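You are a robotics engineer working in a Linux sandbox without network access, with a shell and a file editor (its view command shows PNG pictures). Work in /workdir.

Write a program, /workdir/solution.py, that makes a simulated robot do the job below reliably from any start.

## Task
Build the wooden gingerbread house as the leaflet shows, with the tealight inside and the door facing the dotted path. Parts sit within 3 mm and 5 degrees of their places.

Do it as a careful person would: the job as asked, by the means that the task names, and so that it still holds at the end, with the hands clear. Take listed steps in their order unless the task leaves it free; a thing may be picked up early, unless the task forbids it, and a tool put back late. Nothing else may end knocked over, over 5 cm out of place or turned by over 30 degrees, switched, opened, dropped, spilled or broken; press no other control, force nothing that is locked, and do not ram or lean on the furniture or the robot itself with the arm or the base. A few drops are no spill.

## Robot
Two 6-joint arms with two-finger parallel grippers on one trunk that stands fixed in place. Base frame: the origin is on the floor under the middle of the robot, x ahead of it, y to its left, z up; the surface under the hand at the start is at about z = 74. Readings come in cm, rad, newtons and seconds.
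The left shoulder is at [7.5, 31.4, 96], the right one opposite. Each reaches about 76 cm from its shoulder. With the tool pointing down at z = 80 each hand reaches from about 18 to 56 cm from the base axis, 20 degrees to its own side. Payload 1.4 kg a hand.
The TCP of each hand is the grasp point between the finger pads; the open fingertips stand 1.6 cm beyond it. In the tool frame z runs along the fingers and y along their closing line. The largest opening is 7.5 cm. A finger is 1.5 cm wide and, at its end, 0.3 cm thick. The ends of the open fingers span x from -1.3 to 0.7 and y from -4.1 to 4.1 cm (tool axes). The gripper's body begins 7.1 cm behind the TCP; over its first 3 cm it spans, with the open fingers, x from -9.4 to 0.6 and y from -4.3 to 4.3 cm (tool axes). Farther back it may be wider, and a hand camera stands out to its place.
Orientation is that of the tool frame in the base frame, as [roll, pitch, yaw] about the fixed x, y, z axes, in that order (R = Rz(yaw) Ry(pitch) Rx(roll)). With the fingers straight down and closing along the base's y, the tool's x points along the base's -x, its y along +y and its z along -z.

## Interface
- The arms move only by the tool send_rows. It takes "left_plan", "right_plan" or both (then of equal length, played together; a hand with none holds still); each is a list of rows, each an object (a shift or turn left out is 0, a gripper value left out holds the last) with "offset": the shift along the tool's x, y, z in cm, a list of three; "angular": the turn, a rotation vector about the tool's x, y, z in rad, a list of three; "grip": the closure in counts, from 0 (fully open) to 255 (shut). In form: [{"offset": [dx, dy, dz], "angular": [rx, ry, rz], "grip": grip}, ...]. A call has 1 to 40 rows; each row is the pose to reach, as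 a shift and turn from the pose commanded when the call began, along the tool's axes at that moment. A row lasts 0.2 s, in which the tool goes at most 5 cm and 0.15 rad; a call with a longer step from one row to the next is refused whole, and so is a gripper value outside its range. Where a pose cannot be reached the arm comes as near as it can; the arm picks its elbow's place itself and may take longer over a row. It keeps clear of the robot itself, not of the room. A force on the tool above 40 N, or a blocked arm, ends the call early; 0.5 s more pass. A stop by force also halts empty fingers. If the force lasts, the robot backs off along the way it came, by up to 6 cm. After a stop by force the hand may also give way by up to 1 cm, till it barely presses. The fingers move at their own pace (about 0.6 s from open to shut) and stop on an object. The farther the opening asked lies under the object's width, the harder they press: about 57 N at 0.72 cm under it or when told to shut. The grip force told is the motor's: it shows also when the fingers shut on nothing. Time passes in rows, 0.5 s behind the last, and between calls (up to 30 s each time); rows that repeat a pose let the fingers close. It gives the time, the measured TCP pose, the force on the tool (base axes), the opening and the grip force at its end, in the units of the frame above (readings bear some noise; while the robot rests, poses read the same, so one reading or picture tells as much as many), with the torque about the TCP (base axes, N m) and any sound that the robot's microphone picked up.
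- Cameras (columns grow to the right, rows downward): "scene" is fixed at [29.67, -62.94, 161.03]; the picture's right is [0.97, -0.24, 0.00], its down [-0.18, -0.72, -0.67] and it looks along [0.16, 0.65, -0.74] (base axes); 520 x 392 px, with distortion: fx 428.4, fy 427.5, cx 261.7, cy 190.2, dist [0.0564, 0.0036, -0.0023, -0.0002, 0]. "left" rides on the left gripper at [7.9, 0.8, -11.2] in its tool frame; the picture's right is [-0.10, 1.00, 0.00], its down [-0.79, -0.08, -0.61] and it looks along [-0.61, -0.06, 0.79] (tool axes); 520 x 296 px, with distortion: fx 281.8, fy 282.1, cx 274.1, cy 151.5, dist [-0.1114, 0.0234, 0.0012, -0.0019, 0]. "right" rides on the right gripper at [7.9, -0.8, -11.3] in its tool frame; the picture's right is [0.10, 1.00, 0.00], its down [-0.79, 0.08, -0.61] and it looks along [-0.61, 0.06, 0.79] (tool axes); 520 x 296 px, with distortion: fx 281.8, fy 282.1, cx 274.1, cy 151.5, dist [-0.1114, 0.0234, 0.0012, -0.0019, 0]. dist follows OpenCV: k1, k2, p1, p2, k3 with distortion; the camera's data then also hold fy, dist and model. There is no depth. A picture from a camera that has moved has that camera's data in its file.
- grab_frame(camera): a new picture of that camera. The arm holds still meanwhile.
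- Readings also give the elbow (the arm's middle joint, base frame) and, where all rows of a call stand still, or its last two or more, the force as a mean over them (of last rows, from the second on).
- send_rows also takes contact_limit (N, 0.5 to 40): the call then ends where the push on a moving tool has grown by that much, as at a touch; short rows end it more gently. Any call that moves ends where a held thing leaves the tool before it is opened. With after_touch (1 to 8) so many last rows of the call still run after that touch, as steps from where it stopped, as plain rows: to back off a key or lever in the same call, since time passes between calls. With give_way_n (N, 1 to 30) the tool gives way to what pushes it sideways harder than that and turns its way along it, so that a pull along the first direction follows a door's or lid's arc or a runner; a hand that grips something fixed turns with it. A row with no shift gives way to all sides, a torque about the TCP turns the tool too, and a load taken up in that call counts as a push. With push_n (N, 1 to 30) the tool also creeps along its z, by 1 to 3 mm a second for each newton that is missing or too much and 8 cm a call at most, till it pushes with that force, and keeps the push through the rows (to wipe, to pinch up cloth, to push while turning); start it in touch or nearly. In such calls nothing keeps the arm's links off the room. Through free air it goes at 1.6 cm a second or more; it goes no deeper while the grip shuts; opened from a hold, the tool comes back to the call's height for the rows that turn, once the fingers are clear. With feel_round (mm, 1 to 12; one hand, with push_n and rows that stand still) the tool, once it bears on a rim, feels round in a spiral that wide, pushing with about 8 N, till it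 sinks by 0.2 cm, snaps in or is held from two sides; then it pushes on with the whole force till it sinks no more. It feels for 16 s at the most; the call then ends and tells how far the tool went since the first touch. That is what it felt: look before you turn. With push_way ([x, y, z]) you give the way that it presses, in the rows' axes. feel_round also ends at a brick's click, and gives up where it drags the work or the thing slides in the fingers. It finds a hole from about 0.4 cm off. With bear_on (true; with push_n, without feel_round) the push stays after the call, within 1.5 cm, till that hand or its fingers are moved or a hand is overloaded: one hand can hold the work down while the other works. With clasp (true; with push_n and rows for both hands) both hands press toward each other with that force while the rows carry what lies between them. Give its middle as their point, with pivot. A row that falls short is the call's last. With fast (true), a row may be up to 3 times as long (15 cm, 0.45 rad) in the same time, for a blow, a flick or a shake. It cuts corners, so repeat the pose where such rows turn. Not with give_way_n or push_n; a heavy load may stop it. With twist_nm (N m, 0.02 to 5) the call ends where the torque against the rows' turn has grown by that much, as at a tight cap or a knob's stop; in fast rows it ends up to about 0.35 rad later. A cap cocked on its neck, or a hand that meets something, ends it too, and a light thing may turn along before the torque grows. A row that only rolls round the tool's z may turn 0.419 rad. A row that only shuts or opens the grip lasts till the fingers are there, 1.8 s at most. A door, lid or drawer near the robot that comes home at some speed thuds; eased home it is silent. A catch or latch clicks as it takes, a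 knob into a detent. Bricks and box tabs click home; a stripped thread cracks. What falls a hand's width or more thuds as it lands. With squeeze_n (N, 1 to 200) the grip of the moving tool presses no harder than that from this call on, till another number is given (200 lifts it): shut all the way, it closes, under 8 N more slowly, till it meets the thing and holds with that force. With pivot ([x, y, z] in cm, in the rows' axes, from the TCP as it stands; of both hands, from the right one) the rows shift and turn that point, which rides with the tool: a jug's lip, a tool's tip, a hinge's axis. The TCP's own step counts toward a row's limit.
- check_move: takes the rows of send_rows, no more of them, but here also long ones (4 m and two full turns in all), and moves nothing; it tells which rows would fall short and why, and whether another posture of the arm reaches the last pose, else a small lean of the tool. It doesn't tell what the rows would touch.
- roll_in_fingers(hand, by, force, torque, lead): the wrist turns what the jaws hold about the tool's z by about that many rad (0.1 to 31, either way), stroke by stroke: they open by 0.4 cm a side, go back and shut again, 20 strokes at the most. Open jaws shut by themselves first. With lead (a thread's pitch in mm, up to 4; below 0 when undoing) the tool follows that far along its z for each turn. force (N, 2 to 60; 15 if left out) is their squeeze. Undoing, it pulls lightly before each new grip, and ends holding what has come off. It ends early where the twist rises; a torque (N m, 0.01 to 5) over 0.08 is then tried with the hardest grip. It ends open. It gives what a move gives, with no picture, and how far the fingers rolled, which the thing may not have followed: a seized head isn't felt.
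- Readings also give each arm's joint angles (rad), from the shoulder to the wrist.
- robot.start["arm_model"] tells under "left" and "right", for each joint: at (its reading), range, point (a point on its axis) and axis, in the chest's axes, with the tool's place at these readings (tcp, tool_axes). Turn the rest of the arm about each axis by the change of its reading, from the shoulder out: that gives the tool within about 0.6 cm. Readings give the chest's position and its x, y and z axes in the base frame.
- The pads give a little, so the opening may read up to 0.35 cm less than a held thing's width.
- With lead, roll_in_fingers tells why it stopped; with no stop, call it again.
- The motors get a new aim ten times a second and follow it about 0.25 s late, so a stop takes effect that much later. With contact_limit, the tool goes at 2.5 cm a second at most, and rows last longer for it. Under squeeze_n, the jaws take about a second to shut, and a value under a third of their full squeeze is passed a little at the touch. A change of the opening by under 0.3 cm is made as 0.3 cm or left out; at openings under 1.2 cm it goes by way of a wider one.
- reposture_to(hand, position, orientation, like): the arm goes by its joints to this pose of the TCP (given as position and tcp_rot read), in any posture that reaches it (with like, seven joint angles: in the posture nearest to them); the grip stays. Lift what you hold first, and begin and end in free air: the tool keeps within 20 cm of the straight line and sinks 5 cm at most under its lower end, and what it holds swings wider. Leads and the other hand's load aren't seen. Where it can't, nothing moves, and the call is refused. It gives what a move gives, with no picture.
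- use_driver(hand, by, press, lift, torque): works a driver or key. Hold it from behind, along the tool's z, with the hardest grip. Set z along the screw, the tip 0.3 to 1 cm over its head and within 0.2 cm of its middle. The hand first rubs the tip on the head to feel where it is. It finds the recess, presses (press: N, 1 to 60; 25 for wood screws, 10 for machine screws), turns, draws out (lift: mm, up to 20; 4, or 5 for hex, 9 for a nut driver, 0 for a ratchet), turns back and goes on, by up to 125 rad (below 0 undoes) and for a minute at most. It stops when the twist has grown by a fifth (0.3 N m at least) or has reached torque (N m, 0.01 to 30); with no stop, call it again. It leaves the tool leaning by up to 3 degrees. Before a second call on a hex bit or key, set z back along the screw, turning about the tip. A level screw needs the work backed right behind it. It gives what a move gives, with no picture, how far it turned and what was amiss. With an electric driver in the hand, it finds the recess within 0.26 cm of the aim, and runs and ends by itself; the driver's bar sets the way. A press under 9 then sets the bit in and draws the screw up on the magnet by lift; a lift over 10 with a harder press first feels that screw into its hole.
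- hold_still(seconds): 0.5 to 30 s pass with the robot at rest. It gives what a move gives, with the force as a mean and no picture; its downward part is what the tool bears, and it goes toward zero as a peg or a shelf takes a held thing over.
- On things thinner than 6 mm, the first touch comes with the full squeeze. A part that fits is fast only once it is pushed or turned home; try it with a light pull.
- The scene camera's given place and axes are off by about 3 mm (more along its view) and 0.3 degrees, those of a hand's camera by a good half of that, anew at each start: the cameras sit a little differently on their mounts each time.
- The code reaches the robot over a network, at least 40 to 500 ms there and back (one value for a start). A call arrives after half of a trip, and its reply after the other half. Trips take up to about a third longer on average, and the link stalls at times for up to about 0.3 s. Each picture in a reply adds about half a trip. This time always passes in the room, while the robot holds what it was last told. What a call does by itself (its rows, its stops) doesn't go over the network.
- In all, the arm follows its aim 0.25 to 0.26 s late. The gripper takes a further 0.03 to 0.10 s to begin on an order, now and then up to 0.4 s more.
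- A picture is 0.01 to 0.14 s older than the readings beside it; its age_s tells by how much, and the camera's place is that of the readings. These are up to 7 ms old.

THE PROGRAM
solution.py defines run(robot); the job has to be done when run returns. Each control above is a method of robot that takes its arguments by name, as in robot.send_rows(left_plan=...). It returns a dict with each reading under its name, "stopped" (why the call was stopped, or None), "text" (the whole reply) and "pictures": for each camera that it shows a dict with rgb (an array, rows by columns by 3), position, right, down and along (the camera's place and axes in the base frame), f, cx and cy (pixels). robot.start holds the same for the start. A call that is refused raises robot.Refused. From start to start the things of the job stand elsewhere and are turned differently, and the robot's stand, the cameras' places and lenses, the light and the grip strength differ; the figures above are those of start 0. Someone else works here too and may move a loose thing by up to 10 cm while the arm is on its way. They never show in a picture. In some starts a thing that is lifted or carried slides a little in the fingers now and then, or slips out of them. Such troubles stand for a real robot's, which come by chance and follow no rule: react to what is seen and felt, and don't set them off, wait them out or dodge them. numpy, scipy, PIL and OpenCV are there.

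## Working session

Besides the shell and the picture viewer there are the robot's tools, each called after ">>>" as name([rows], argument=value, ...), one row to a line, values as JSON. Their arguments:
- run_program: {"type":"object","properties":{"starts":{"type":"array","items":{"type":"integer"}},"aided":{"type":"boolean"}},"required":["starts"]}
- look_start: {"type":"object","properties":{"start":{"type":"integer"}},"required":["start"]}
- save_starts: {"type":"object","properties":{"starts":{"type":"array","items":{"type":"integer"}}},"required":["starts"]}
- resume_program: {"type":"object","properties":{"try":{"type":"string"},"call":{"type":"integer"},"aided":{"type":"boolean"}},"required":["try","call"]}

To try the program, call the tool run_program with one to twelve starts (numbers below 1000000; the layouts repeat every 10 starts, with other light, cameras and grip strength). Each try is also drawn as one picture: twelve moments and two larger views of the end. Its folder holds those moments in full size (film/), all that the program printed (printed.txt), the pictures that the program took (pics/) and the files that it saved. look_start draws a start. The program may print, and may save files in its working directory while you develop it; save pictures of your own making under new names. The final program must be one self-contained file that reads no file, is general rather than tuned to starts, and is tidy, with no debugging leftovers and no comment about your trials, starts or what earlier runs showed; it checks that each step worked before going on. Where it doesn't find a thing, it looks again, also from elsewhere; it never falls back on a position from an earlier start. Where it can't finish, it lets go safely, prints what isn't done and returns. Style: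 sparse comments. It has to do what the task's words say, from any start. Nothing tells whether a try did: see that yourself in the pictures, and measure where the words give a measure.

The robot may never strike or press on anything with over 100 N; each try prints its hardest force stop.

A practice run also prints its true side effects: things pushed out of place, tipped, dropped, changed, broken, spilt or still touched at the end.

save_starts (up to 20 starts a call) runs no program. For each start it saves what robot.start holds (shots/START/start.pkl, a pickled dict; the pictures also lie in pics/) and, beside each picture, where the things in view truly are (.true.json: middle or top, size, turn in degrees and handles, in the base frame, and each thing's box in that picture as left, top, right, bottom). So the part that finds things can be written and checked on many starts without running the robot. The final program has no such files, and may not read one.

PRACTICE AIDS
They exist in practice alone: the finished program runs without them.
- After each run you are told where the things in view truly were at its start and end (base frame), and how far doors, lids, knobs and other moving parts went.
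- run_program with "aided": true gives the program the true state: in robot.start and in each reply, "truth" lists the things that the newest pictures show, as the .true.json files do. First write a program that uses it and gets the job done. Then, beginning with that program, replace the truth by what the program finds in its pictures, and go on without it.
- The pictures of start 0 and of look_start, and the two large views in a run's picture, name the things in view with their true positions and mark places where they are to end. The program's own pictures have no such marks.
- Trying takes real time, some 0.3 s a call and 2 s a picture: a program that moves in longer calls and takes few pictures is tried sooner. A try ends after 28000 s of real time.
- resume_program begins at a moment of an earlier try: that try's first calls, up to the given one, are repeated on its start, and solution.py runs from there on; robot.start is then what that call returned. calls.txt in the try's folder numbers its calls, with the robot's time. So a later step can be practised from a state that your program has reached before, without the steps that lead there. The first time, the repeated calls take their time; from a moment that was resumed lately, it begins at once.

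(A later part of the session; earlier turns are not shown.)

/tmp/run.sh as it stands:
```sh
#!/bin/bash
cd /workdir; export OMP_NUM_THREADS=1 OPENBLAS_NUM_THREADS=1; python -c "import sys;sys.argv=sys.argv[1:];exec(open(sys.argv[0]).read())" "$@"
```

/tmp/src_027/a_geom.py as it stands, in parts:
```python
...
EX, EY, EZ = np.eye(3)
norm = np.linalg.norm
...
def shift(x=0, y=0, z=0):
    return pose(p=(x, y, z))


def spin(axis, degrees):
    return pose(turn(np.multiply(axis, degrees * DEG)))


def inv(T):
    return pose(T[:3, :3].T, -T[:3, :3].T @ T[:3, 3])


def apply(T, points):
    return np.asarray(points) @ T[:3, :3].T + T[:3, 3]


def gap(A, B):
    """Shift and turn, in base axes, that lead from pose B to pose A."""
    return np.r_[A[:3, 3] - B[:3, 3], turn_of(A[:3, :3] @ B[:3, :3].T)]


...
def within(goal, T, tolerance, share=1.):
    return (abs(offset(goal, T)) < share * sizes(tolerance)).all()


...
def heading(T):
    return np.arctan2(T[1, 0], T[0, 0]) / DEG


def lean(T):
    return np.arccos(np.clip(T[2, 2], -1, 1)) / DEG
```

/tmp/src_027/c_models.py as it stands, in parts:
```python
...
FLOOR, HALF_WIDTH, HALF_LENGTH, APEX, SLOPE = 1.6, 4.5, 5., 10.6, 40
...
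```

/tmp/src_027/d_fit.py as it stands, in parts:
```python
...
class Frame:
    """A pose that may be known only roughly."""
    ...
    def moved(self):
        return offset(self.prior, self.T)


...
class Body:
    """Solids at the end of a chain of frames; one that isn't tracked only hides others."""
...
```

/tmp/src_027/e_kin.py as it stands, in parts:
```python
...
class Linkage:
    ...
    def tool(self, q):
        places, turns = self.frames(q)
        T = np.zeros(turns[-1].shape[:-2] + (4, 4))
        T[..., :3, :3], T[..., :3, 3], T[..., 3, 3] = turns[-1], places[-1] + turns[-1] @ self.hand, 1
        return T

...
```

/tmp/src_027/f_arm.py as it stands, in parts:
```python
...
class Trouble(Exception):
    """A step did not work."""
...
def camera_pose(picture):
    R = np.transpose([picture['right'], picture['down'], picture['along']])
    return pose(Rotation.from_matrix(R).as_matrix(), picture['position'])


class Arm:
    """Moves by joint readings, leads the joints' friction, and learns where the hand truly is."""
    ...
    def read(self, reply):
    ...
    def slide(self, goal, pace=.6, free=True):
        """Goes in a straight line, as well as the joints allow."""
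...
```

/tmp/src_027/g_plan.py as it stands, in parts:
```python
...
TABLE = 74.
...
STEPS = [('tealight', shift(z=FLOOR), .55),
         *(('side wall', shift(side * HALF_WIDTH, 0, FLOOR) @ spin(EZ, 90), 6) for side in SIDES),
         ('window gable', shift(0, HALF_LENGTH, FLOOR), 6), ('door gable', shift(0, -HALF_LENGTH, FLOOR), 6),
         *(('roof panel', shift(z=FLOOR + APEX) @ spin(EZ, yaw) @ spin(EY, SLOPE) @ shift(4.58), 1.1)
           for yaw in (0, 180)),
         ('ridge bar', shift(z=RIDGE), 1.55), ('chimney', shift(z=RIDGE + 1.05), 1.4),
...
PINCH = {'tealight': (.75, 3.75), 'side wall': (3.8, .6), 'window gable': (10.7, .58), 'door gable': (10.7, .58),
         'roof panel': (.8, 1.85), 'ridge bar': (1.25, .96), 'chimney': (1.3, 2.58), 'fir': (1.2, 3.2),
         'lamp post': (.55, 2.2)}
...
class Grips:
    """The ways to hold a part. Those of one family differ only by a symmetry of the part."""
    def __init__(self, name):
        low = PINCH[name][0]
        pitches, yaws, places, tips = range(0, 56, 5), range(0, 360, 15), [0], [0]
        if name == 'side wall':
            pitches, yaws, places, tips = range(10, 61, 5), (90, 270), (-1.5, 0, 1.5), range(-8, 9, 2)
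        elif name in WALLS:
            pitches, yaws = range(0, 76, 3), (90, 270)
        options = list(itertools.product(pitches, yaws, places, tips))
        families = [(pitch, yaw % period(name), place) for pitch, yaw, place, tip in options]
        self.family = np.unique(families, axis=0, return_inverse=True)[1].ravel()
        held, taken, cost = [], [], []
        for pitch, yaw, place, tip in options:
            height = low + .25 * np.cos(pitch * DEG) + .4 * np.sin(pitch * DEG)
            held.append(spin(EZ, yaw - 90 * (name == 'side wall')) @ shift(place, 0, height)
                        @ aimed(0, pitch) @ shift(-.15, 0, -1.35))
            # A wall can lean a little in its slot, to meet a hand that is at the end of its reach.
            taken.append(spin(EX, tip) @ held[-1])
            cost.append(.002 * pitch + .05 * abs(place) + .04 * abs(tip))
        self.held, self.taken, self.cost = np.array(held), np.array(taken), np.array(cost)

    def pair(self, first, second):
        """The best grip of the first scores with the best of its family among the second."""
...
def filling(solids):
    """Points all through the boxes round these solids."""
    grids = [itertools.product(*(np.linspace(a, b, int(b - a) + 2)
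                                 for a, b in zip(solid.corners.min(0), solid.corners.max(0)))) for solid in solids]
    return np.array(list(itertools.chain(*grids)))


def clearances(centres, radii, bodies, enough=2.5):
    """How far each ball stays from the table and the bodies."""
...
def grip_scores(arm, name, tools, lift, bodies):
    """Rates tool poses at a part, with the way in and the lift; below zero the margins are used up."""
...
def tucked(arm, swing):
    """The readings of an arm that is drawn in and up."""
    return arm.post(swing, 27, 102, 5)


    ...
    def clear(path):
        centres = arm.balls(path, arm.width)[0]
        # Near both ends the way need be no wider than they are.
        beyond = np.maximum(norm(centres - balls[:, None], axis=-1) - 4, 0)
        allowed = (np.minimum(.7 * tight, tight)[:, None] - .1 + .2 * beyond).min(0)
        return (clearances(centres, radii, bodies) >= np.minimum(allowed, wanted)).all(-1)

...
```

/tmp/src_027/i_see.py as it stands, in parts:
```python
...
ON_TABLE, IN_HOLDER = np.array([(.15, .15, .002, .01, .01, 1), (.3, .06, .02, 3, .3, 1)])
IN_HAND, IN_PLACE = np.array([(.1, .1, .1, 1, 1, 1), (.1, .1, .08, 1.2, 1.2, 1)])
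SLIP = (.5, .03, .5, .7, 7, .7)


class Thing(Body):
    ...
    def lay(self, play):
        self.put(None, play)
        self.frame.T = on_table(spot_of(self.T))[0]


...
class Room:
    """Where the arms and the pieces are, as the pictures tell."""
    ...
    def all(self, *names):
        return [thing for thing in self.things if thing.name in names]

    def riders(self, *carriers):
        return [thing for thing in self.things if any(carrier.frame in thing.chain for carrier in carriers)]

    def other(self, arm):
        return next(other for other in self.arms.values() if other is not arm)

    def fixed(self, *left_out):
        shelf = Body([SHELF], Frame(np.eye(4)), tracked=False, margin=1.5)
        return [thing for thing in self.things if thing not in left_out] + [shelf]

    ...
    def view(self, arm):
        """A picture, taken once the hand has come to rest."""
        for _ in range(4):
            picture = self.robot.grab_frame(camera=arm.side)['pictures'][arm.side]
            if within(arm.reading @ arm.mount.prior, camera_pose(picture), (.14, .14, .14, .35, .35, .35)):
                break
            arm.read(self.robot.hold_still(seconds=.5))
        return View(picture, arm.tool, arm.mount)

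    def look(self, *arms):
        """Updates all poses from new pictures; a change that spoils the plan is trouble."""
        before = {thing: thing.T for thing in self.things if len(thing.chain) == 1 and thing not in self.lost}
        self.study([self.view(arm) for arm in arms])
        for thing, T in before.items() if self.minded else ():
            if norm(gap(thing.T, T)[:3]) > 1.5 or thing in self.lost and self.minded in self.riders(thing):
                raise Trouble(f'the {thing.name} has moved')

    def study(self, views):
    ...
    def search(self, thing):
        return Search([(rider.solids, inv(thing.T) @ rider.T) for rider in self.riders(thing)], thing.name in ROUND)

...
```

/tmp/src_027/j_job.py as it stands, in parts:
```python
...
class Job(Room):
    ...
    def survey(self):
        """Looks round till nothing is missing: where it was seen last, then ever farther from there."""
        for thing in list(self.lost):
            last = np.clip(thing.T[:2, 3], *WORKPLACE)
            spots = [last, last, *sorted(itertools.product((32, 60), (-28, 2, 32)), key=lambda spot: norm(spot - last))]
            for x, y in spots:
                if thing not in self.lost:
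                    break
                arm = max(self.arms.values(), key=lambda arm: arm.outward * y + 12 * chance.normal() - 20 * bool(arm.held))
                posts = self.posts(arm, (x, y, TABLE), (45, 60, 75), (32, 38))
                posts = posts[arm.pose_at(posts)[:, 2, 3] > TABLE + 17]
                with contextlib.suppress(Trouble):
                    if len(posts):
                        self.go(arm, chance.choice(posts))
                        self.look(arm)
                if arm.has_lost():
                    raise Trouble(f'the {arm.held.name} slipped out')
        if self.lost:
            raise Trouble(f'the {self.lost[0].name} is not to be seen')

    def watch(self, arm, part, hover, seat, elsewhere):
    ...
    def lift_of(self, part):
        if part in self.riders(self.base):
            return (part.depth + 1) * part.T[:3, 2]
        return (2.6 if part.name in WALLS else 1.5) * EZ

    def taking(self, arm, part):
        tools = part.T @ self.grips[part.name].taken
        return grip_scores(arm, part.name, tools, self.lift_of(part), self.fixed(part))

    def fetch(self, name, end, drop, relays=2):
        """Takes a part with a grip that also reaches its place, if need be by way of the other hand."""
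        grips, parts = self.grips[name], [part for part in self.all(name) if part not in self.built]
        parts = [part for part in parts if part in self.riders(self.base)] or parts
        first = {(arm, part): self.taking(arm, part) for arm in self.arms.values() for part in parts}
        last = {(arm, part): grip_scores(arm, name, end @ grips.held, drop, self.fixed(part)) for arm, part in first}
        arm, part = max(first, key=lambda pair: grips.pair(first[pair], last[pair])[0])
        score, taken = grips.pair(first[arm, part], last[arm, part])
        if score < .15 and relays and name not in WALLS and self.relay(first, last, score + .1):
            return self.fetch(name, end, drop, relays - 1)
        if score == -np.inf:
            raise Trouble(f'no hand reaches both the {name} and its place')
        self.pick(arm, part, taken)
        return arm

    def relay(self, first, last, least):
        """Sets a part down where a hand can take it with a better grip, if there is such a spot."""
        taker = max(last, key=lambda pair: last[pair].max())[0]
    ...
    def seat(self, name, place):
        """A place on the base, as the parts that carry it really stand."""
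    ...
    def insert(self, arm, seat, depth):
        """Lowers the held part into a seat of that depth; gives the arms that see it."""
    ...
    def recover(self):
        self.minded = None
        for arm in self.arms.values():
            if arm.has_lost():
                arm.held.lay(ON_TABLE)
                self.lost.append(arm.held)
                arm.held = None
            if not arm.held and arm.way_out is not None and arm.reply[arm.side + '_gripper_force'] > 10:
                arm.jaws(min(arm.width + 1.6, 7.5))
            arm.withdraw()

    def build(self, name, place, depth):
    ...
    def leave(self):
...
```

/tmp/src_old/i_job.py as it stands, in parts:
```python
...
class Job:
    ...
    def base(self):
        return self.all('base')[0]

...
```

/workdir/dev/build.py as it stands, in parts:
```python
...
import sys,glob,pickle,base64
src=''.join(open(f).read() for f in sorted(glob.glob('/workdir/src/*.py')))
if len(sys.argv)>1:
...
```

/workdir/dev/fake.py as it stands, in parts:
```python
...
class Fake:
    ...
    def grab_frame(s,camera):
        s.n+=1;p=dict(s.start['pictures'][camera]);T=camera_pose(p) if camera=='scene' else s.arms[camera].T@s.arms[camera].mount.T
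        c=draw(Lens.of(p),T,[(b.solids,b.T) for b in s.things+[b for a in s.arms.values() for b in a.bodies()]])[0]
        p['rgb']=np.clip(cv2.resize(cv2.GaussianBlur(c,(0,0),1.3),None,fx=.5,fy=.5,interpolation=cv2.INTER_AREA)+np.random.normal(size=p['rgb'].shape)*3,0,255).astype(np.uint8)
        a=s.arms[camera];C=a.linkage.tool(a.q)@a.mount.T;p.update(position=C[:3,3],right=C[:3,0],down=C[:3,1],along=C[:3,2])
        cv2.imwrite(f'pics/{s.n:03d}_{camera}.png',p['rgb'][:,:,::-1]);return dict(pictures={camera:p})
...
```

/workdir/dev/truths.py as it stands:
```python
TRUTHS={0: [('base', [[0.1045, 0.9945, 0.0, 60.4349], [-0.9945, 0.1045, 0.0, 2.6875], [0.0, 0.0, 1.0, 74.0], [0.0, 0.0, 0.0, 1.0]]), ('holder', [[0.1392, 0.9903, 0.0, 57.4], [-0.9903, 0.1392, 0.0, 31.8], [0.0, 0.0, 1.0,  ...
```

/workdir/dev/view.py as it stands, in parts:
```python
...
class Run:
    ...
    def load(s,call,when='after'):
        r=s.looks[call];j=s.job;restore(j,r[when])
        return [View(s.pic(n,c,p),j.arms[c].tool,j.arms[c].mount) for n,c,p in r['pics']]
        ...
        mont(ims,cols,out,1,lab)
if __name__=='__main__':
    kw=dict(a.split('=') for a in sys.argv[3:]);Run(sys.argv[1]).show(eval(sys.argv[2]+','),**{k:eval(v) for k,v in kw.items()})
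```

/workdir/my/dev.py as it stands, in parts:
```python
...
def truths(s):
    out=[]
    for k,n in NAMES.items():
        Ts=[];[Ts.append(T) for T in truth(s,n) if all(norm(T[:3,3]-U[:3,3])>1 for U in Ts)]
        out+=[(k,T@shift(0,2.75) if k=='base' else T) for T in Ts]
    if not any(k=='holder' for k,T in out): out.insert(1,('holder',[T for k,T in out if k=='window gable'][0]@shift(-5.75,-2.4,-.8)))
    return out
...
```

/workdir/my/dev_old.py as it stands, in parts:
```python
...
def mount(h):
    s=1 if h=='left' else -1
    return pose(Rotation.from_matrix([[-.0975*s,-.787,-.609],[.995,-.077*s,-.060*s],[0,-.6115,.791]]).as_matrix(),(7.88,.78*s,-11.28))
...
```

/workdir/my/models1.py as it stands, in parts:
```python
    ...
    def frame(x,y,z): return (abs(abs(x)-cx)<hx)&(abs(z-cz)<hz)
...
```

```bash
cd /workdir && cat > dev/plan.py <<'E'
"""plan.py FROM TO : the planner alone on made-up layouts"""
import sys,os,pickle,glob
os.environ.setdefault('OMP_NUM_THREADS','1');os.environ.setdefault('OPENBLAS_NUM_THREADS','1')
exec(''.join(open(f).read() for f in sorted(glob.glob('/workdir/src/*.py'))))
np.set_printoptions(precision=2,suppress=True,linewidth=200)
START=pickle.load(open('/workdir/shots/0/start.pkl','rb'))
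class R:
    start=START
    class Refused(Exception):pass
    def reposture_to(x,**k):return START
def follow(s,path,free=True): s.q=np.array(path[-1]);s.tool.T=s.T
def jaws(s,w): s.width=w or PINCH[JOB.minded.name][1]-.1
Arm.follow,Arm.jaws=follow,jaws
Room.look=lambda s,*a:None
EV=[]
_t=Trouble.__init__
def tinit(e,*a): EV.append('T:'+a[0]);_t(e,*a)
Trouble.__init__=tinit
_pair=Grips.pair
def pair(s,a,b):
    r=_pair(s,a,b);s.last=r[0];return r
Grips.pair=pair
_pick=Job.pick
def pick(s,arm,part,taken):
    if sys._getframe(1).f_code.co_name=='fetch':
        sc=s.grips[part.name].last;EV.append(part.name[:2]+arm.side[0].upper()+('%.1f'%sc if sc<.4 else ''))
    else: EV.append('~')
    _pick(s,arm,part,taken)
Job.pick=pick
_watch=Job.watch
def watch(s,*a,**k):
    e=_watch(s,*a,**k)
    if len(e)<2:EV.append('blind')
    return e
Job.watch=watch
def layout(job,seed):
    g=np.random.default_rng(seed);U=g.uniform
    dx,dy=U(-1.5,1.5),U(-12,12) if seed%2 else U(-2,2)
    spec=[((48.5,58.5),(0,4),-90,12),((55,62),(25,32),-90,20),((43,52),(-18,-14),-90,20),((40,52),(-32,-27),-90,20),((35,48),(11,19),0,0),((37,50),(28,41),0,0),((35,49),(17,24),0,0),((35,48),(25,33),0,0),((59,68),(-20,-14),0,35),((54,73.5),(-35,-18),0,0)]
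    done=[]
    for t,(x,y,a,da) in zip(job.things,spec):
        for k in range(300):
            t.frame.T=shift(U(*x)+dx,U(*y)+dy,TABLE)@spin(EZ,a+U(-da,da)+(90*(t.name in('ridge bar','roof panel')) if 0 else 0))@(shift(y=2.75) if t is job.base else np.eye(4))@TURN.get(t.name,np.eye(4))
            if not done or clearances(apply(t.T,filling(t.solids))+(0,0,3),0,[Body(b.solids,Frame(shift(z=3)@b.T)) for b in done]).min()>1.9:break
        done.append(t)
    job.lost=[];return dy
TURN={}
def one(seed):
    global JOB,chance
    chance=np.random.default_rng(seed);EV.clear();JOB=job=Job(R());dy=layout(job,seed)
    for a in job.arms.values(): a.q=tucked(a,45);a.tool.T=a.T
    ok='ok  '
    try:
        for step in STEPS: job.build(*step)
    except Trouble: ok='FAIL'
    job.leave()
    ev=[k+('*%d'%len(list(v)) if k[:2]=='T:' else '') for k,v in itertools.groupby(EV)]
    return '%d %s dy%3d b%s h%s '%(seed,ok,dy,job.base.T[:2,3].round().astype(int),job.holder.T[:2,3].round().astype(int))+' '.join(ev)[:260]
if __name__=='__main__':
    from multiprocessing import Pool
    with Pool(2) as p:
        for l in p.imap(one,range(int(sys.argv[1]),int(sys.argv[2]))): print(l,flush=True)
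E
python - <<'E'
import numpy as np
exec(open('/workdir/dev/truths.py').read())
for n,T in TRUTHS[0]: print(n,np.round(np.array(T)[:2,3],1),round(np.degrees(np.arctan2(T[1][0],T[0][0]))))
E
time /tmp/run.sh dev/plan.py 0 8
```

```text
base [60.4  2.7] -84
holder [57.4 31.8] -82
tealight [42.5 11.2] -110
side wall [54.3 37.2] -82
side wall [55.8 25.7] -82
window gable [60.6 26.3] -82
door gable [59.1 37.8] -82
roof panel [ 51.6 -17.4] -88
roof panel [ 51.2 -29.5] -91
ridge bar [ 67.7 -17.9] -12
chimney [ 62.7 -34.8] -100
fir [36.4 19.5] -61
fir [44.5 29.1] -108
lamp post [49.1 35.9] -84
0 FAIL dy  0 b[52  0] h[62 28] teR siL wiL doL roR T:the roof panel does not sit right*1 roR T:the roof panel does not sit right*1 roR T:the roof panel does not sit right*1 roR T:the roof panel does not sit right*1 roR T:the roof panel does not sit right*1 roR T:the roof panel does not sit 
1 FAIL dy 10 b[53 14] h[58 42] teL siL wiL doL roR T:the roof panel does not sit right*1 roR T:the roof panel does not sit right*1 roR T:the roof panel does not sit right*1 roR T:the roof panel does not sit right*1 roR T:the roof panel does not sit right*1 roR T:the roof panel does not sit 
2 FAIL dy  0 b[59  0] h[59 26] teR siL wiL doL roR T:the roof panel does not sit right*1 roR T:the roof panel does not sit right*1 roR T:the roof panel does not sit right*1 roR T:the roof panel does not sit right*1 roR T:the roof panel does not sit right*1 roR T:the roof panel does not sit 
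3 FAIL dy -6 b[58 -4] h[57 22] teR siR siL wiL doL roR T:the roof panel does not sit right*1 roR T:the roof panel does not sit right*1 roR T:the roof panel does not sit right*1 roR T:the roof panel does not sit right*1 roR T:the roof panel does not sit right*1 roR T:the roof panel does not 
4 FAIL dy  0 b[62  0] h[59 31] teL siL wiL doL roR T:the roof panel does not sit right*1 roR T:the roof panel does not sit right*1 roR T:the roof panel does not sit right*1 roR T:the roof panel does not sit right*1 roR T:the roof panel does not sit right*1 roR T:the roof panel does not sit 
5 FAIL dy  7 b[57  8] h[59 35] teL siL wiL doL roR T:the roof panel does not sit right*1 roR T:the roof panel does not sit right*1 roR T:the roof panel does not sit right*1 roR T:the roof panel does not sit right*1 roR T:the roof panel does not sit right*1 roR T:the roof panel does not sit 
6 FAIL dy  0 b[55  1] h[60 29] teL siL0.3 siL wiL doL roR T:the roof panel does not sit right*1 roR T:the roof panel does not sit right*1 roR T:the roof panel does not sit right*1 roR T:the roof panel does not sit right*1 roR T:the roof panel does not sit right*1 roR T:the roof panel does n
7 FAIL dy  9 b[59 10] h[61 35] teL siL wiL doL roR T:the roof panel does not sit right*1 roR T:the roof panel does not sit right*1 roR T:the roof panel does not sit right*1 roR T:the roof panel does not sit right*1 roR T:the roof panel does not sit right*1 roR T:the roof panel does not sit 
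real	1m40.826s
user	3m9.200s
sys	0m0.881s
```

```bash
cd /workdir && python - <<'E'
s=open('dev/plan.py').read()
s=s.replace("EV=[]\n","Job.sink=lambda s,arm,seat,depth,eyes:arm.slide(seat()@inv(arm.held.frame.T))\nEV=[]\n")
open('dev/plan.py','w').write(s)
E
time timeout 570 /tmp/run.sh dev/plan.py 0 36 | cut -c1-200
```

```text
0 ok   dy  0 b[52  0] h[62 28] teR siL wiL doL roR ~ roL riR chR laL fiL
1 ok   dy 10 b[53 14] h[58 42] teL siL wiL doL roR roL riL0.2 chR laL fiL
2 ok   dy  0 b[59  0] h[59 26] teR siL wiL doL roR ~ roL riR chR laL fiR fiL
3 ok   dy -6 b[58 -4] h[57 22] teR siR siL wiL doL roR ~ roL riR chR laL fiR fiL
4 ok   dy  0 b[62  0] h[59 31] teL siL wiL doL roR ~ roL riR chR laL fiL
5 ok   dy  7 b[57  8] h[59 35] teL siL wiL doL roR ~ roL riR0.3 chR laL fiL
6 ok   dy  0 b[55  1] h[60 29] teL siL0.3 siL wiL doL roR ~ roL riR chR laL fiR fiL
7 ok   dy  9 b[59 10] h[61 35] teL siL wiL doL roR ~ roL ~ riL chR0.3 laL fiL
8 ok   dy  1 b[54  6] h[57 30] teL siL wiL doL roR ~ roL riR chR laL fiL
9 ok   dy -5 b[58 -2] h[63 26] teR siL wiL doL roR ~ roL riR chR laL fiR fiL
10 ok   dy -1 b[61 -1] h[57 29] teL siL wiL doL roR ~ roL riR chR laL fiR fiL
11 ok   dy  0 b[56  0] h[60 25] teR siL wiL doL roR ~ roL riR0.2 chR laL fiR fiL
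12 ok   dy  1 b[52  2] h[56 31] teR siL wiL doL roR ~ roL riR chR laL fiL
13 ok   dy  8 b[60  9] h[63 38] teL siL wiL doL roR ~ roL ~ riL chR0.3 laL fiL
14 ok   dy  0 b[59  3] h[60 30] teR siL wiL doL roR ~ roL riR chR laL fiL
15 ok   dy  7 b[55  8] h[57 38] teR siL wiL doL roR ~ roL riR chR laL fiL
16 ok   dy  0 b[52  1] h[55 31] teL siL wiL doL roR ~ roL riR chR laL fiR fiL
17 ok   dy -8 b[58 -7] h[59 20] teR siL wiL doL roR ~ roL riR chR laL fiR fiL
18 ok   dy  0 b[54  2] h[59 30] teR siL wiL doL roR ~ roL riR chR laL fiR fiL
19 ok   dy 10 b[54 10] h[60 41] teL siL wiL doL roR roL0.3 riR0.2 chR laL fiL
20 ok   dy  0 b[52  2] h[59 28] teR siL wiL doL roR ~ roL riR chR laL fiL
21 ok   dy  2 b[59  3] h[63 31] teR siL0.2 siL wiL doL roR ~ roL riR chR laL fiL
22 ok   dy -1 b[52  1] h[62 30] teR siL wiL doL roR ~ roL riR chR laL fiL
23 ok   dy  3 b[53  4] h[62 30] teL siL wiL doL roR ~ roL riR chR laL fiL
24 ok   dy  0 b[56  2] h[58 31] teL siL wiL doL roR ~ roL riR chR laL fiL
25 ok   dy-11 b[ 52 -11] h[55 20] teR siL wiL doL roR ~ roL riR chR laL fiR fiL
26 ok   dy -1 b[52  2] h[59 28] teR siL wiL doL roR ~ roL riR chR laL fiR fiL
27 FAIL dy -4 b[53 -3] h[58 27] teR T:no hand reaches both the side wall and its place*7
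28 ok   dy  1 b[60  1] h[58 33] teR siL wiL doL roR ~ roL ~ riL chR laL fiL
29 ok   dy  0 b[55  1] h[54 28] teL siL wiL doL roR ~ roL riR chR laL fiL
30 ok   dy  0 b[51  2] h[60 27] teR siL wiL doL roR ~ roL riR chR laL fiL
31 FAIL dy-10 b[59 -8] h[63 17] teR T:no hand reaches both the side wall and its place*7
32 ok   dy  0 b[54  2] h[61 32] teR siL wiL doL roR ~ roL riR chR laL fiL
33 ok   dy  1 b[60  3] h[57 32] teL siL-0.0 siL wiL doL roR ~ roL riR chR laL fiR fiL
34 ok   dy  1 b[52  4] h[59 33] teL siL wiL doL roR ~ roL riR chR laL fiL
35 ok   dy  0 b[60  2] h[60 30] teR siL wiL doL roR ~ roL riR chR laL fiL
real	8m47.107s
user	16m50.057s
sys	0m1.909s
```

```bash
cd /workdir && cat > /tmp/t.py <<'E'
exec(open('dev/plan.py').read().split("if __name__")[0])
for seed in (27,31,33,21):
    JOB=j=Job(R());layout(j,seed)
    print(seed,'base',j.base.T[:2,3],round(heading(j.base.T)),'holder',j.holder.T[:2,3],round(heading(j.holder.T)),[t.T[:2,3].round().tolist() for t in j.all('fir','lamp post')])
    j.things[4].frame.T=j.base.T@shift(z=FLOOR)
    name,place,depth=STEPS[1];end=j.seat(name,place);g=j.grips[name];pitch=np.array([round(180-lean(T)) for T in g.held])
    for arm in j.arms.values():
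        last=grip_scores(arm,name,end@g.held,7.5*EZ,j.fixed());free=grip_scores(arm,name,end@g.held,7.5*EZ,[])
        f=lambda s:' '.join('%4.1f'%max(s[pitch==p].max(),-.9) for p in range(10,61,5))
        print(' ',arm.side[0],'place',f(last),'| free',f(free))
        for part in j.all(name):
            print(' ',arm.side[0],'pick ',f(j.taking(arm,part)),'| free',f(grip_scores(arm,name,part.T@g.taken,2.6*EZ,[])))
print(arm.linkage.range)
E
/tmp/run.sh /tmp/t.py
```

```text
27 base [53.01 -2.68] -80 holder [57.65 27.14] -94 [[38.0, 29.0], [48.0, 13.0], [38.0, 21.0]]
  l place -0.9 -0.9 -0.9 -0.9 -0.9 -0.9 -0.7  0.4  0.6  0.7  0.8 | free -0.9 -0.9 -0.9 -0.9 -0.9 -0.9 -0.7  0.3  0.7  0.9  1.0
  l pick   1.1  1.1  1.1  1.1  1.1  1.1  0.5 -0.3 -0.4 -0.4 -0.6 | free  1.0  1.0  1.0  1.0  1.0  1.0  1.0  1.0  1.0  1.0  0.6
  l pick   1.1  1.1  1.1  1.1  1.1  1.1  0.5 -0.1 -0.4 -0.5 -0.5 | free  1.0  1.0  1.0  1.0  1.0  1.0  1.0  1.0  1.0  0.9  0.3
  r place -0.9  0.3  0.8  1.1  1.1  1.1  1.1  1.1  1.1  1.1  0.8 | free -0.9  0.3  0.8  1.0  1.0  1.0  1.0  1.0  1.0  1.0  1.0
  r pick  -0.9 -0.9 -0.9 -0.9 -0.9 -0.9 -0.9 -0.9 -0.9 -0.9 -0.9 | free -0.9 -0.9 -0.9 -0.9 -0.9 -0.9 -0.9 -0.9 -0.9 -0.9 -0.9
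  r pick  -0.9 -0.9 -0.9 -0.9 -0.9 -0.9 -0.9 -0.9 -0.9 -0.9 -0.3 | free -0.9 -0.9 -0.9 -0.9 -0.9 -0.9 -0.9 -0.9 -0.9 -0.9  0.2
31 base [59.18 -8.28] -86 holder [63.06 16.74] -86 [[46.0, 19.0], [46.0, 13.0], [40.0, 15.0]]
  l place -0.9 -0.9 -0.9 -0.9 -0.9 -0.9 -0.9 -0.9 -0.9 -0.9 -0.9 | free -0.9 -0.9 -0.9 -0.9 -0.9 -0.9 -0.9 -0.9 -0.9 -0.9 -0.9
  l pick   0.5  0.6  0.7  0.8  0.8  0.8  0.8  0.8  0.8  0.7  0.6 | free  0.5  0.6  0.6  0.7  0.7  0.7  0.8  0.8  0.7  0.7  0.6
  l pick  -0.9 -0.9 -0.3  0.2  0.4  0.6  0.5 -0.4 -0.8 -0.7 -0.7 | free -0.9 -0.9 -0.3  0.2  0.4  0.5  0.7  0.7  0.8  0.9  0.9
  r place -0.9 -0.9 -0.1  0.7  1.1  1.1  1.1  1.1  1.1  1.1  0.8 | free -0.9 -0.9 -0.1  0.6  1.0  1.0  1.0  1.0  1.0  1.0  1.0
  r pick  -0.9 -0.9 -0.9 -0.9 -0.9 -0.9 -0.9 -0.9 -0.9 -0.9 -0.9 | free -0.9 -0.9 -0.9 -0.9 -0.9 -0.9 -0.9 -0.9 -0.9 -0.9 -0.9
  r pick  -0.9 -0.9 -0.9 -0.9 -0.9 -0.9 -0.9 -0.9 -0.9 -0.9 -0.9 | free -0.9 -0.9 -0.9 -0.9 -0.9 -0.9 -0.9 -0.9 -0.9 -0.9 -0.9
33 base [60.16  2.76] -88 holder [57.34 31.94] -88 [[37.0, 36.0], [40.0, 19.0], [38.0, 29.0]]
  l place -0.9 -0.9 -0.9 -0.9 -0.9 -0.9  0.1  0.4  0.8  0.9  0.8 | free -0.9 -0.9 -0.9 -0.9 -0.9 -0.9  0.1  0.6  0.9  1.0  1.0
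  l pick   1.1  1.1  1.1  1.1  1.1  1.1  0.5 -0.3 -0.3 -0.5 -0.3 | free  1.0  1.0  1.0  1.0  1.0  1.0  1.0  1.0  1.0  1.0  0.6
  l pick   1.1  1.1  1.1  1.1  1.1  1.1  0.5 -0.1 -0.5 -0.6 -0.4 | free  1.0  1.0  1.0  1.0  1.0  1.0  1.0  1.0  1.0  0.9  0.4
  r place -0.9 -0.9 -0.9 -0.9 -0.9  0.3  0.5  1.0  1.1  1.1  0.8 | free -0.9 -0.9 -0.9 -0.9 -0.9  0.3  0.7  1.0  1.0  1.0  1.0
  r pick  -0.9 -0.9 -0.9 -0.9 -0.9 -0.9 -0.9 -0.9 -0.9 -0.9 -0.9 | free -0.9 -0.9 -0.9 -0.9 -0.9 -0.9 -0.9 -0.9 -0.9 -0.9 -0.9
  r pick  -0.9 -0.9 -0.9 -0.9 -0.9 -0.9 -0.9 -0.9 -0.9 -0.9 -0.9 | free -0.9 -0.9 -0.9 -0.9 -0.9 -0.9 -0.9 -0.9 -0.9 -0.9 -0.9
21 base [59.19  3.05] -87 holder [62.71 30.5 ] -106 [[47.0, 37.0], [45.0, 21.0], [38.0, 35.0]]
  l place -0.9 -0.9 -0.9 -0.9 -0.9 -0.9  0.3  0.6  0.9  1.1  0.8 | free -0.9 -0.9 -0.9 -0.9 -0.9 -0.9  0.3  0.7  1.0  1.0  1.0
  l pick   0.0  0.3  0.6  0.7  0.9  1.0  0.4 -0.3 -0.6 -0.4 -0.3 | free  0.0  0.3  0.5  0.7  0.8  0.9  1.0  1.0  1.0  1.0  1.0
  l pick   0.9  1.0  1.0  1.1  1.1  1.1  1.0  0.7 -0.3 -0.8 -0.9 | free  0.8  0.9  0.9  1.0  1.0  1.0  1.0  1.0  1.0  0.9  0.8
  r place -0.9 -0.9 -0.9 -0.9 -0.9  0.5  0.7  1.1  1.1  1.1  0.8 | free -0.9 -0.9 -0.9 -0.9 -0.9  0.5  0.9  1.0  1.0  1.0  1.0
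  r pick  -0.9 -0.9 -0.9 -0.9 -0.9 -0.9 -0.9 -0.9 -0.9 -0.9 -0.9 | free -0.9 -0.9 -0.9 -0.9 -0.9 -0.9 -0.9 -0.9 -0.9 -0.9 -0.9
  r pick  -0.9 -0.9 -0.9 -0.9 -0.9 -0.9 -0.9 -0.9 -0.9 -0.9 -0.9 | free -0.9 -0.9 -0.9 -0.9 -0.9 -0.9 -0.9 -0.9 -0.9 -0.9 -0.9
[[-2.58  3.02]
 [-1.54  2.06]
 [ 0.03  3.05]
 [-1.54  1.54]
 [ 0.03  3.11]
 [-2.06  2.06]]
```

```bash
cd /workdir && ls runs | tr '\n' ' ' | cut -c1-1500; echo; grep -l -E 'left the tool|slipped out|not in the fingers' runs/*/log.txt; for d in $(grep -l -E 'left the tool|slipped out' runs/*/log.txt); do echo $d; grep -B6 -A3 -m1 -E 'left the tool|slipped out' $d | cut -c1-170; done; grep -h '!slip' runs/0[12]*/log.txt | cut -c1-100
```

```text
002_start1 003_start0 004_start0 005_start1 006_start7 007_start2 007_start7 008_start1 009_start0 010_start0 011_start0 012_start7 013_start7 014_start7 015_start100 015_start101 015_start102 015_start103 015_start104 015_start105 015_start106 015_start107 015_start108 015_start109 016_start110 016_start111 016_start112 016_start113 016_start114 016_start115 016_start116 016_start117 016_start118 016_start119 017_start110 018_start120 019_start131 019_start132 019_start133 019_start134 019_start135 019_start136 019_start137 019_start138 019_start139 020_start140 020_start141 020_start142 020_start143 020_start144 020_start145 020_start146 020_start147 020_start148 020_start149 021_start145 022_start145 023_start145 024_start140 025_start140 026_start150 026_start151 026_start152 026_start153 026_start154 026_start155 026_start156 026_start157 026_start158 026_start159 027_start160 027_start161 027_start162 027_start163 027_start164 027_start165 027_start166 027_start167 027_start168 027_start169 

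runs/019_start131/log.txt
runs/019_start134/log.txt
runs/027_start165/log.txt
runs/019_start131/log.txt
  481 c281    look r ba:142/145 ro:273/318 ri:62/95 | r[0.02 0.01 0.01 -0.1 0.0 -0.0]
  481 c281      align [0.04 0.03 0.02 -0.2 0.4 -0.8] ok
  481 c282    jaws right 0 -> 1.72 56.1
  482 c283      slide [-0.01 -0.00 1.50 0.0 0.0 0.0] -> [0.14 -0.20 0.51 0.5 0.4 0.0] F [6.1, 2.4, -1.2] w 1.68
  483 c284    look r ba:149/149 ro:294/320 ri:113/136 | r[0.01 -0.03 0.02 0.0 0.0 -0.0] | held[-0.09 0.01 -0.77 0.0 0.6 0.7]
  486 c285    travel left 1 to [ 25.1   49.2  102.27] qerr [-6 -4 -7  2  1 -1]
  487 c286  STOP send_rows stopped in row 8 (right hand): the held thing left the tool; the commanded pose is now the measured one []
  488 c287  !TROUBLE right arm: stopped in row 8 (right hand): the held thing left the tool; the commanded pose is now the measured one
  488 c288    jaws right 1.6 -> 1.6 0.0
  490 c289    travel right 1 to [ 35.77 -27.28  95.95] qerr [-4  1  2  3 -5 -1]
runs/027_start165/log.txt
  457 c250    jaws right 0 -> 1.7 57.2
  458 c251      slide [-0.00 -0.00 1.50 0.0 0.0 0.0] -> [0.05 -0.04 0.28 0.1 0.1 0.0] F [1.7, 0.7, -1.4] w 1.7
  460 c252    look r ro:296/315 ro:153/153 ch:150/155 | r[-0.01 -0.02 0.01 0.0 0.0 0.0] | held[0.01 0.01 -0.01 -0.2 -0.7 0.1]
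  460 c252  PLACE roof panel
  460 c252      part [26.11 -12.05 11.42 -2.0 -40.6 4.7]
  462 c253    travel left 1 to [ 25.06  49.09 102.07] qerr [  0 -14   9  -7   1  -3]
  464 c254  STOP send_rows stopped in row 14 (right hand): the held thing left the tool; the commanded pose is now the measured one []
  464 c255  !TROUBLE right arm: stopped in row 14 (right hand): the held thing left the tool; the commanded pose is now the measured one
  465 c256    travel right 1 to [44.49 -6.88 97.02] qerr [ 1  2  3 -1  3  1]
  466 c257    look r ba:261/331 ro:130/141 te:33/65 ri:125/127 si:89/135 si:164/177 do:78/136 wi:266/272 | r[-0.09 -0.02 -0.01 0.0 -0.3 0.0] LOST roof panel
  671 c430    !slip [0.53 -0.00 -0.05 -1.8 -8.6 -1.1] 158 -> 232
  153 c28     !slip [0.00 0.01 -0.24 0.9 7.9 0.4] 90 -> 119
  189 c41     !slip [-0.04 -0.02 0.26 3.3 -6.7 -0.3] 51 -> 80
  224 c64     !slip [-0.55 0.08 0.29 2.3 1.6 -0.8] 69 -> 190
  834 c558    !slip [0.05 -0.09 -0.00 -2.5 -1.3 0.4] 131 -> 158
  713 c471    !slip [0.14 -0.21 -0.51 -3.9 -3.1 0.5] 21 -> 37
  274 c118    !slip [1.17 -0.02 1.37 1.9 -17.4 1.5] 33 -> 115
  287 c121    !slip [-1.32 -0.02 -0.84 0.4 18.3 -0.9] 146 -> 383
  808 c509    !slip [0.15 -1.47 0.60 -23.3 -2.0 0.5] 21 -> 85
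  822 c515    !slip [0.06 -0.95 0.08 -22.8 -1.0 2.4] 88 -> 207
  189 c67     !slip [-0.26 0.02 -0.31 1.8 13.4 -0.2] 31 -> 57
  237 c104    !slip [0.01 -0.01 -0.15 4.2 1.2 -0.0] 47 -> 62
  825 c541    !slip [0.39 -0.16 -0.07 -2.6 -15.2 -2.5] 85 -> 279
  902 c604    !slip [0.25 0.02 -0.07 -0.2 -5.9 -0.2] 199 -> 235
  550 c265    !slip [0.02 -0.00 0.07 3.5 -0.1 0.1] 290 -> 414
  962 c614    !slip [-0.29 -0.20 0.04 -5.8 8.6 0.2] 90 -> 115
  233 c51     !slip [-0.03 -0.03 0.08 -2.2 2.0 0.1] 38 -> 59
  275 c75     !slip [-0.12 -0.15 0.29 -3.8 4.0 0.3] 30 -> 45
  210 c65     !slip [-0.01 -0.13 0.09 0.2 0.0 -0.2] 105 -> 138
  214 c54     !slip [-0.01 -0.13 0.07 0.0 -0.1 -0.1] 94 -> 123
  229 c867    !slip [0.06 -0.10 -0.01 -2.1 -1.3 0.0] 155 -> 181
  197 c55     !slip [-0.02 -0.09 0.07 -0.4 0.2 -0.0] 113 -> 142
  925 c701    !slip [-0.03 -0.04 -0.00 -0.4 1.5 -0.1] 147 -> 172
  208 c49     !slip [0.02 -0.02 0.17 2.2 1.6 -0.1] 24 -> 43
```

```bash
cd /workdir && grep -B8 -A2 -m1 -E 'not in the fingers' runs/019_start134/log.txt | cut -c1-170; python - <<'E'
import re,glob
# sudden changes of the held pose at the first looks after a pick
for f in sorted(glob.glob('/workdir/runs/0[12][0-9]_*/log.txt')):
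    name=None
    for l in open(f):
        if 'PICK' in l: name=' '.join(l.split()[3:5])
        m=re.search(r'held\[(.*?)\]',l)
        if m and 'look' in l and f[14:17]>='019':
            v=[float(x) for x in m.group(1).split()]
            if max(map(abs,v[:3]))>.38 or max(map(abs,v[3:]))>4.5: print(f[14:26],l.split()[1],name,v)
E
```

```text
  745 c503      align [-0.40 0.11 0.03 0.4 0.0 -3.0] 
  750 c507    look r ro:178/203 ri:225/330 ch:19/95 | r[-0.02 0.01 -0.00 -0.0 -0.0 0.0]
  750 c507      align [-0.34 -0.03 0.00 0.8 0.3 -1.5] 
  755 c511    look r ro:178/202 ro:12/44 ri:227/333 ch:15/87 | r[0.05 0.00 0.03 0.0 0.0 -0.0]
  755 c511      align [-0.36 0.02 -0.01 0.8 0.2 -1.2] 
  760 c515    look r ro:188/208 ro:12/47 ri:219/333 ch:11/84 | r[-0.04 -0.00 0.01 -0.0 -0.1 0.0]
  760 c515      align [-0.28 0.02 0.05 0.8 1.1 -2.4] ok
  761 c516    jaws right 0 -> 0.0 41.1
  761 c516  !TROUBLE the chimney is not in the fingers
  761 c517    jaws right 1.6 -> 1.59 0.1
  762 c518      slide [-0.43 -0.38 3.37 1.6 -0.6 -3.3] -> [-0.27 0.05 -0.19 -0.1 -0.2 -0.3] F [0.7, 0.8, 0.7] w 1.59
019_start131 c284 right roof [-0.09, 0.01, -0.77, 0.0, 0.6, 0.7]
019_start132 c124 left side [-0.04, 0.06, -0.47, 1.0, 0.2, 0.1]
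019_start132 c430 right chimney [0.53, -0.1, 0.12, -2.0, -10.1, -1.1]
019_start133 c28 left tealight [0.04, 0.06, -0.24, 0.8, 6.9, 0.4]
019_start133 c41 left tealight [-0.07, -0.04, 0.27, 3.2, -6.7, -0.3]
019_start133 c64 left side [-0.61, 0.09, 0.24, 4.0, 0.9, -0.7]
019_start134 c471 right chimney [0.09, -0.27, -0.5, -3.7, -3.2, 0.5]
019_start135 c118 left side [1.14, -0.07, 1.37, 1.0, -17.4, 2.3]
019_start135 c121 left side [-1.47, 0.08, -1.03, 2.7, 16.9, -2.4]
019_start135 c294 right roof [0.11, -0.02, 0.0, -1.3, -6.1, 1.0]
019_start136 c509 right chimney [0.14, -1.47, 0.72, -23.4, -2.1, 0.4]
019_start136 c515 right chimney [0.06, -0.99, 0.09, -23.2, -1.1, 2.4]
019_start137 c67 left tealight [-0.34, 0.01, -0.28, 1.9, 13.3, -0.2]
019_start137 c541 right ridge [0.43, -0.15, 0.12, -4.9, -15.3, -2.3]
019_start137 c604 right chimney [0.41, 0.0, 0.07, 0.2, -7.3, -0.3]
019_start138 c355 left door [0.02, -0.18, -0.46, -0.1, -0.0, -0.4]
019_start139 c614 left fir [-0.25, -0.19, 0.07, -6.8, 8.4, 0.1]
020_start144 c124 left side [0.14, -0.0, -0.4, -0.3, 0.5, 0.3]
```

```bash
cd /workdir && cat > /tmp/e.py <<'E'
from dev.sub import sub
sub('g_plan.py',('''        self.held, self.taken, self.cost = np.array(held), np.array(taken), np.array(cost)
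''','''        self.held, self.taken, self.cost = np.array(held), np.array(taken), np.array(cost)
        self.tipped = np.array(options)[:, 3] != 0
'''))
sub('i_see.py',('''SLIP = (.5, .03, .5, .7, 7, .7)
''','''ASKEW, SLIP = np.array([(.15, .15, .2, 3, 3, 1), (.5, .03, .5, .7, 7, .7)])
'''),
('''        for _ in range(4):
            picture = self.robot.grab_frame(camera=arm.side)['pictures'][arm.side]
            if within(arm.reading @ arm.mount.prior, camera_pose(picture), (.14, .14, .14, .35, .35, .35)):
''','''        for slack in (1, 1.5, 2, 2):
            picture = self.robot.grab_frame(camera=arm.side)['pictures'][arm.side]
            if within(arm.reading @ arm.mount.prior, camera_pose(picture), (.14, .14, .14, .35, .35, .35), slack):
'''))
sub('j_job.py',('''        if self.lost:
            raise Trouble(f'the {self.lost[0].name} is not to be seen')
''',''),
('''        tools = part.T @ self.grips[part.name].taken
        return grip_scores(arm, part.name, tools, self.lift_of(part), self.fixed(part))
''','''        grips = self.grips[part.name]
        scores = grip_scores(arm, part.name, part.T @ grips.taken, self.lift_of(part), self.fixed(part))
        return np.where(grips.tipped & (part in self.riders(self.base)), -1, scores)
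'''),
('''        grips, parts = self.grips[name], [part for part in self.all(name) if part not in self.built]
        parts = [part for part in parts if part in self.riders(self.base)] or parts
''','''        grips, parts = self.grips[name], [part for part in self.all(name) if part not in self.built + self.riders(*self.lost)]
        if self.base in self.lost or not parts:
            raise Trouble(f'the {name if self.base not in self.lost else "base"} is not to be seen')
        parts = [part for part in parts if part.T[2, 3] > max(other.T[2, 3] for other in parts) - .25]
'''),
('''            return self.fetch(name, end, drop, relays - 1)
''','''            return self.fetch(name, end, drop, relays - 1)
        if score < .15 and relays and name == 'side wall' and len(parts) == 2:
            # Standing in the opposite slot, the wall offers more grips than in the holder.
            place, depth = STEPS[2][1:]
            self.place(self.fetch(name, self.seat(name, place), drop, 0), place, depth)
            self.built.pop()
            return self.fetch(name, end, drop, 0)
'''),
('arm.held.lay(ON_TABLE)','arm.held.lay(ASKEW)'))
E
python -c "
import sys;sys.path.insert(0,'/workdir');exec(open('/tmp/e.py').read())"
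sed -i 's/for l in p.imap(one,range(int(sys.argv\[1\]),int(sys.argv\[2\])))/for l in p.imap(one,eval(sys.argv[1]))/; s/plan.py FROM TO/plan.py SEEDS/' dev/plan.py; time /tmp/run.sh dev/plan.py 27,31,33,21 | cut -c1-200
```

```text
27 ok   dy -4 b[53 -3] h[58 27] teR siL siR siL wiL doL roR ~ roL riR chR laL fiR
31 ok   dy-10 b[59 -8] h[63 17] teR siL0.4 siR siL wiR0.3 doL roR ~ roL riR chR laL fiR fiL
33 ok   dy  1 b[60  3] h[57 32] teL siL wiL doL roR ~ roL riR chR laL fiR fiL
21 ok   dy  2 b[59  3] h[63 31] teR siL0.2 siL wiL doL roR ~ roL riR chR laL fiL
real	0m59.321s
user	1m55.213s
sys	0m0.530s
```

```bash
cd /workdir && cat > /tmp/e.py <<'E'
from dev.sub import sub
sub('j_job.py',('''        grips, parts = self.grips[name], [part for part in self.all(name) if part not in self.built + self.riders(*self.lost)]
        if self.base in self.lost or not parts:
            raise Trouble(f'the {name if self.base not in self.lost else "base"} is not to be seen')
''','''        grips = self.grips[name]
        parts = [part for part in self.all(name) if part not in self.built + self.riders(*self.lost)]
        if not parts:
            raise Trouble(f'the {name} is not to be seen')
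'''),
('''                    raise Trouble(f'the {arm.held.name} slipped out')
''','''                    raise Trouble(f'the {arm.held.name} slipped out')
        if self.base in self.lost:
            raise Trouble('the base is not to be seen')
'''))
sub('i_see.py',('''        for thing, T in before.items() if self.minded else ():
            if norm(gap(thing.T, T)[:3]) > 1.5 or thing in self.lost and self.minded in self.riders(thing):
                raise Trouble(f'the {thing.name} has moved')
''','''        moved = [thing for thing, T in before.items() if norm(gap(thing.T, T)[:3]) > 1.5]
        moved += [thing for thing in self.riders(*self.lost) if thing is self.minded]
        if moved and self.minded:
            raise Trouble(f'the {moved[0].name} has moved')
'''))
E
python -c "
import sys;sys.path.insert(0,'/workdir');exec(open('/tmp/e.py').read())"; python dev/build.py dev/e0.py
```

```text
(no output)
```

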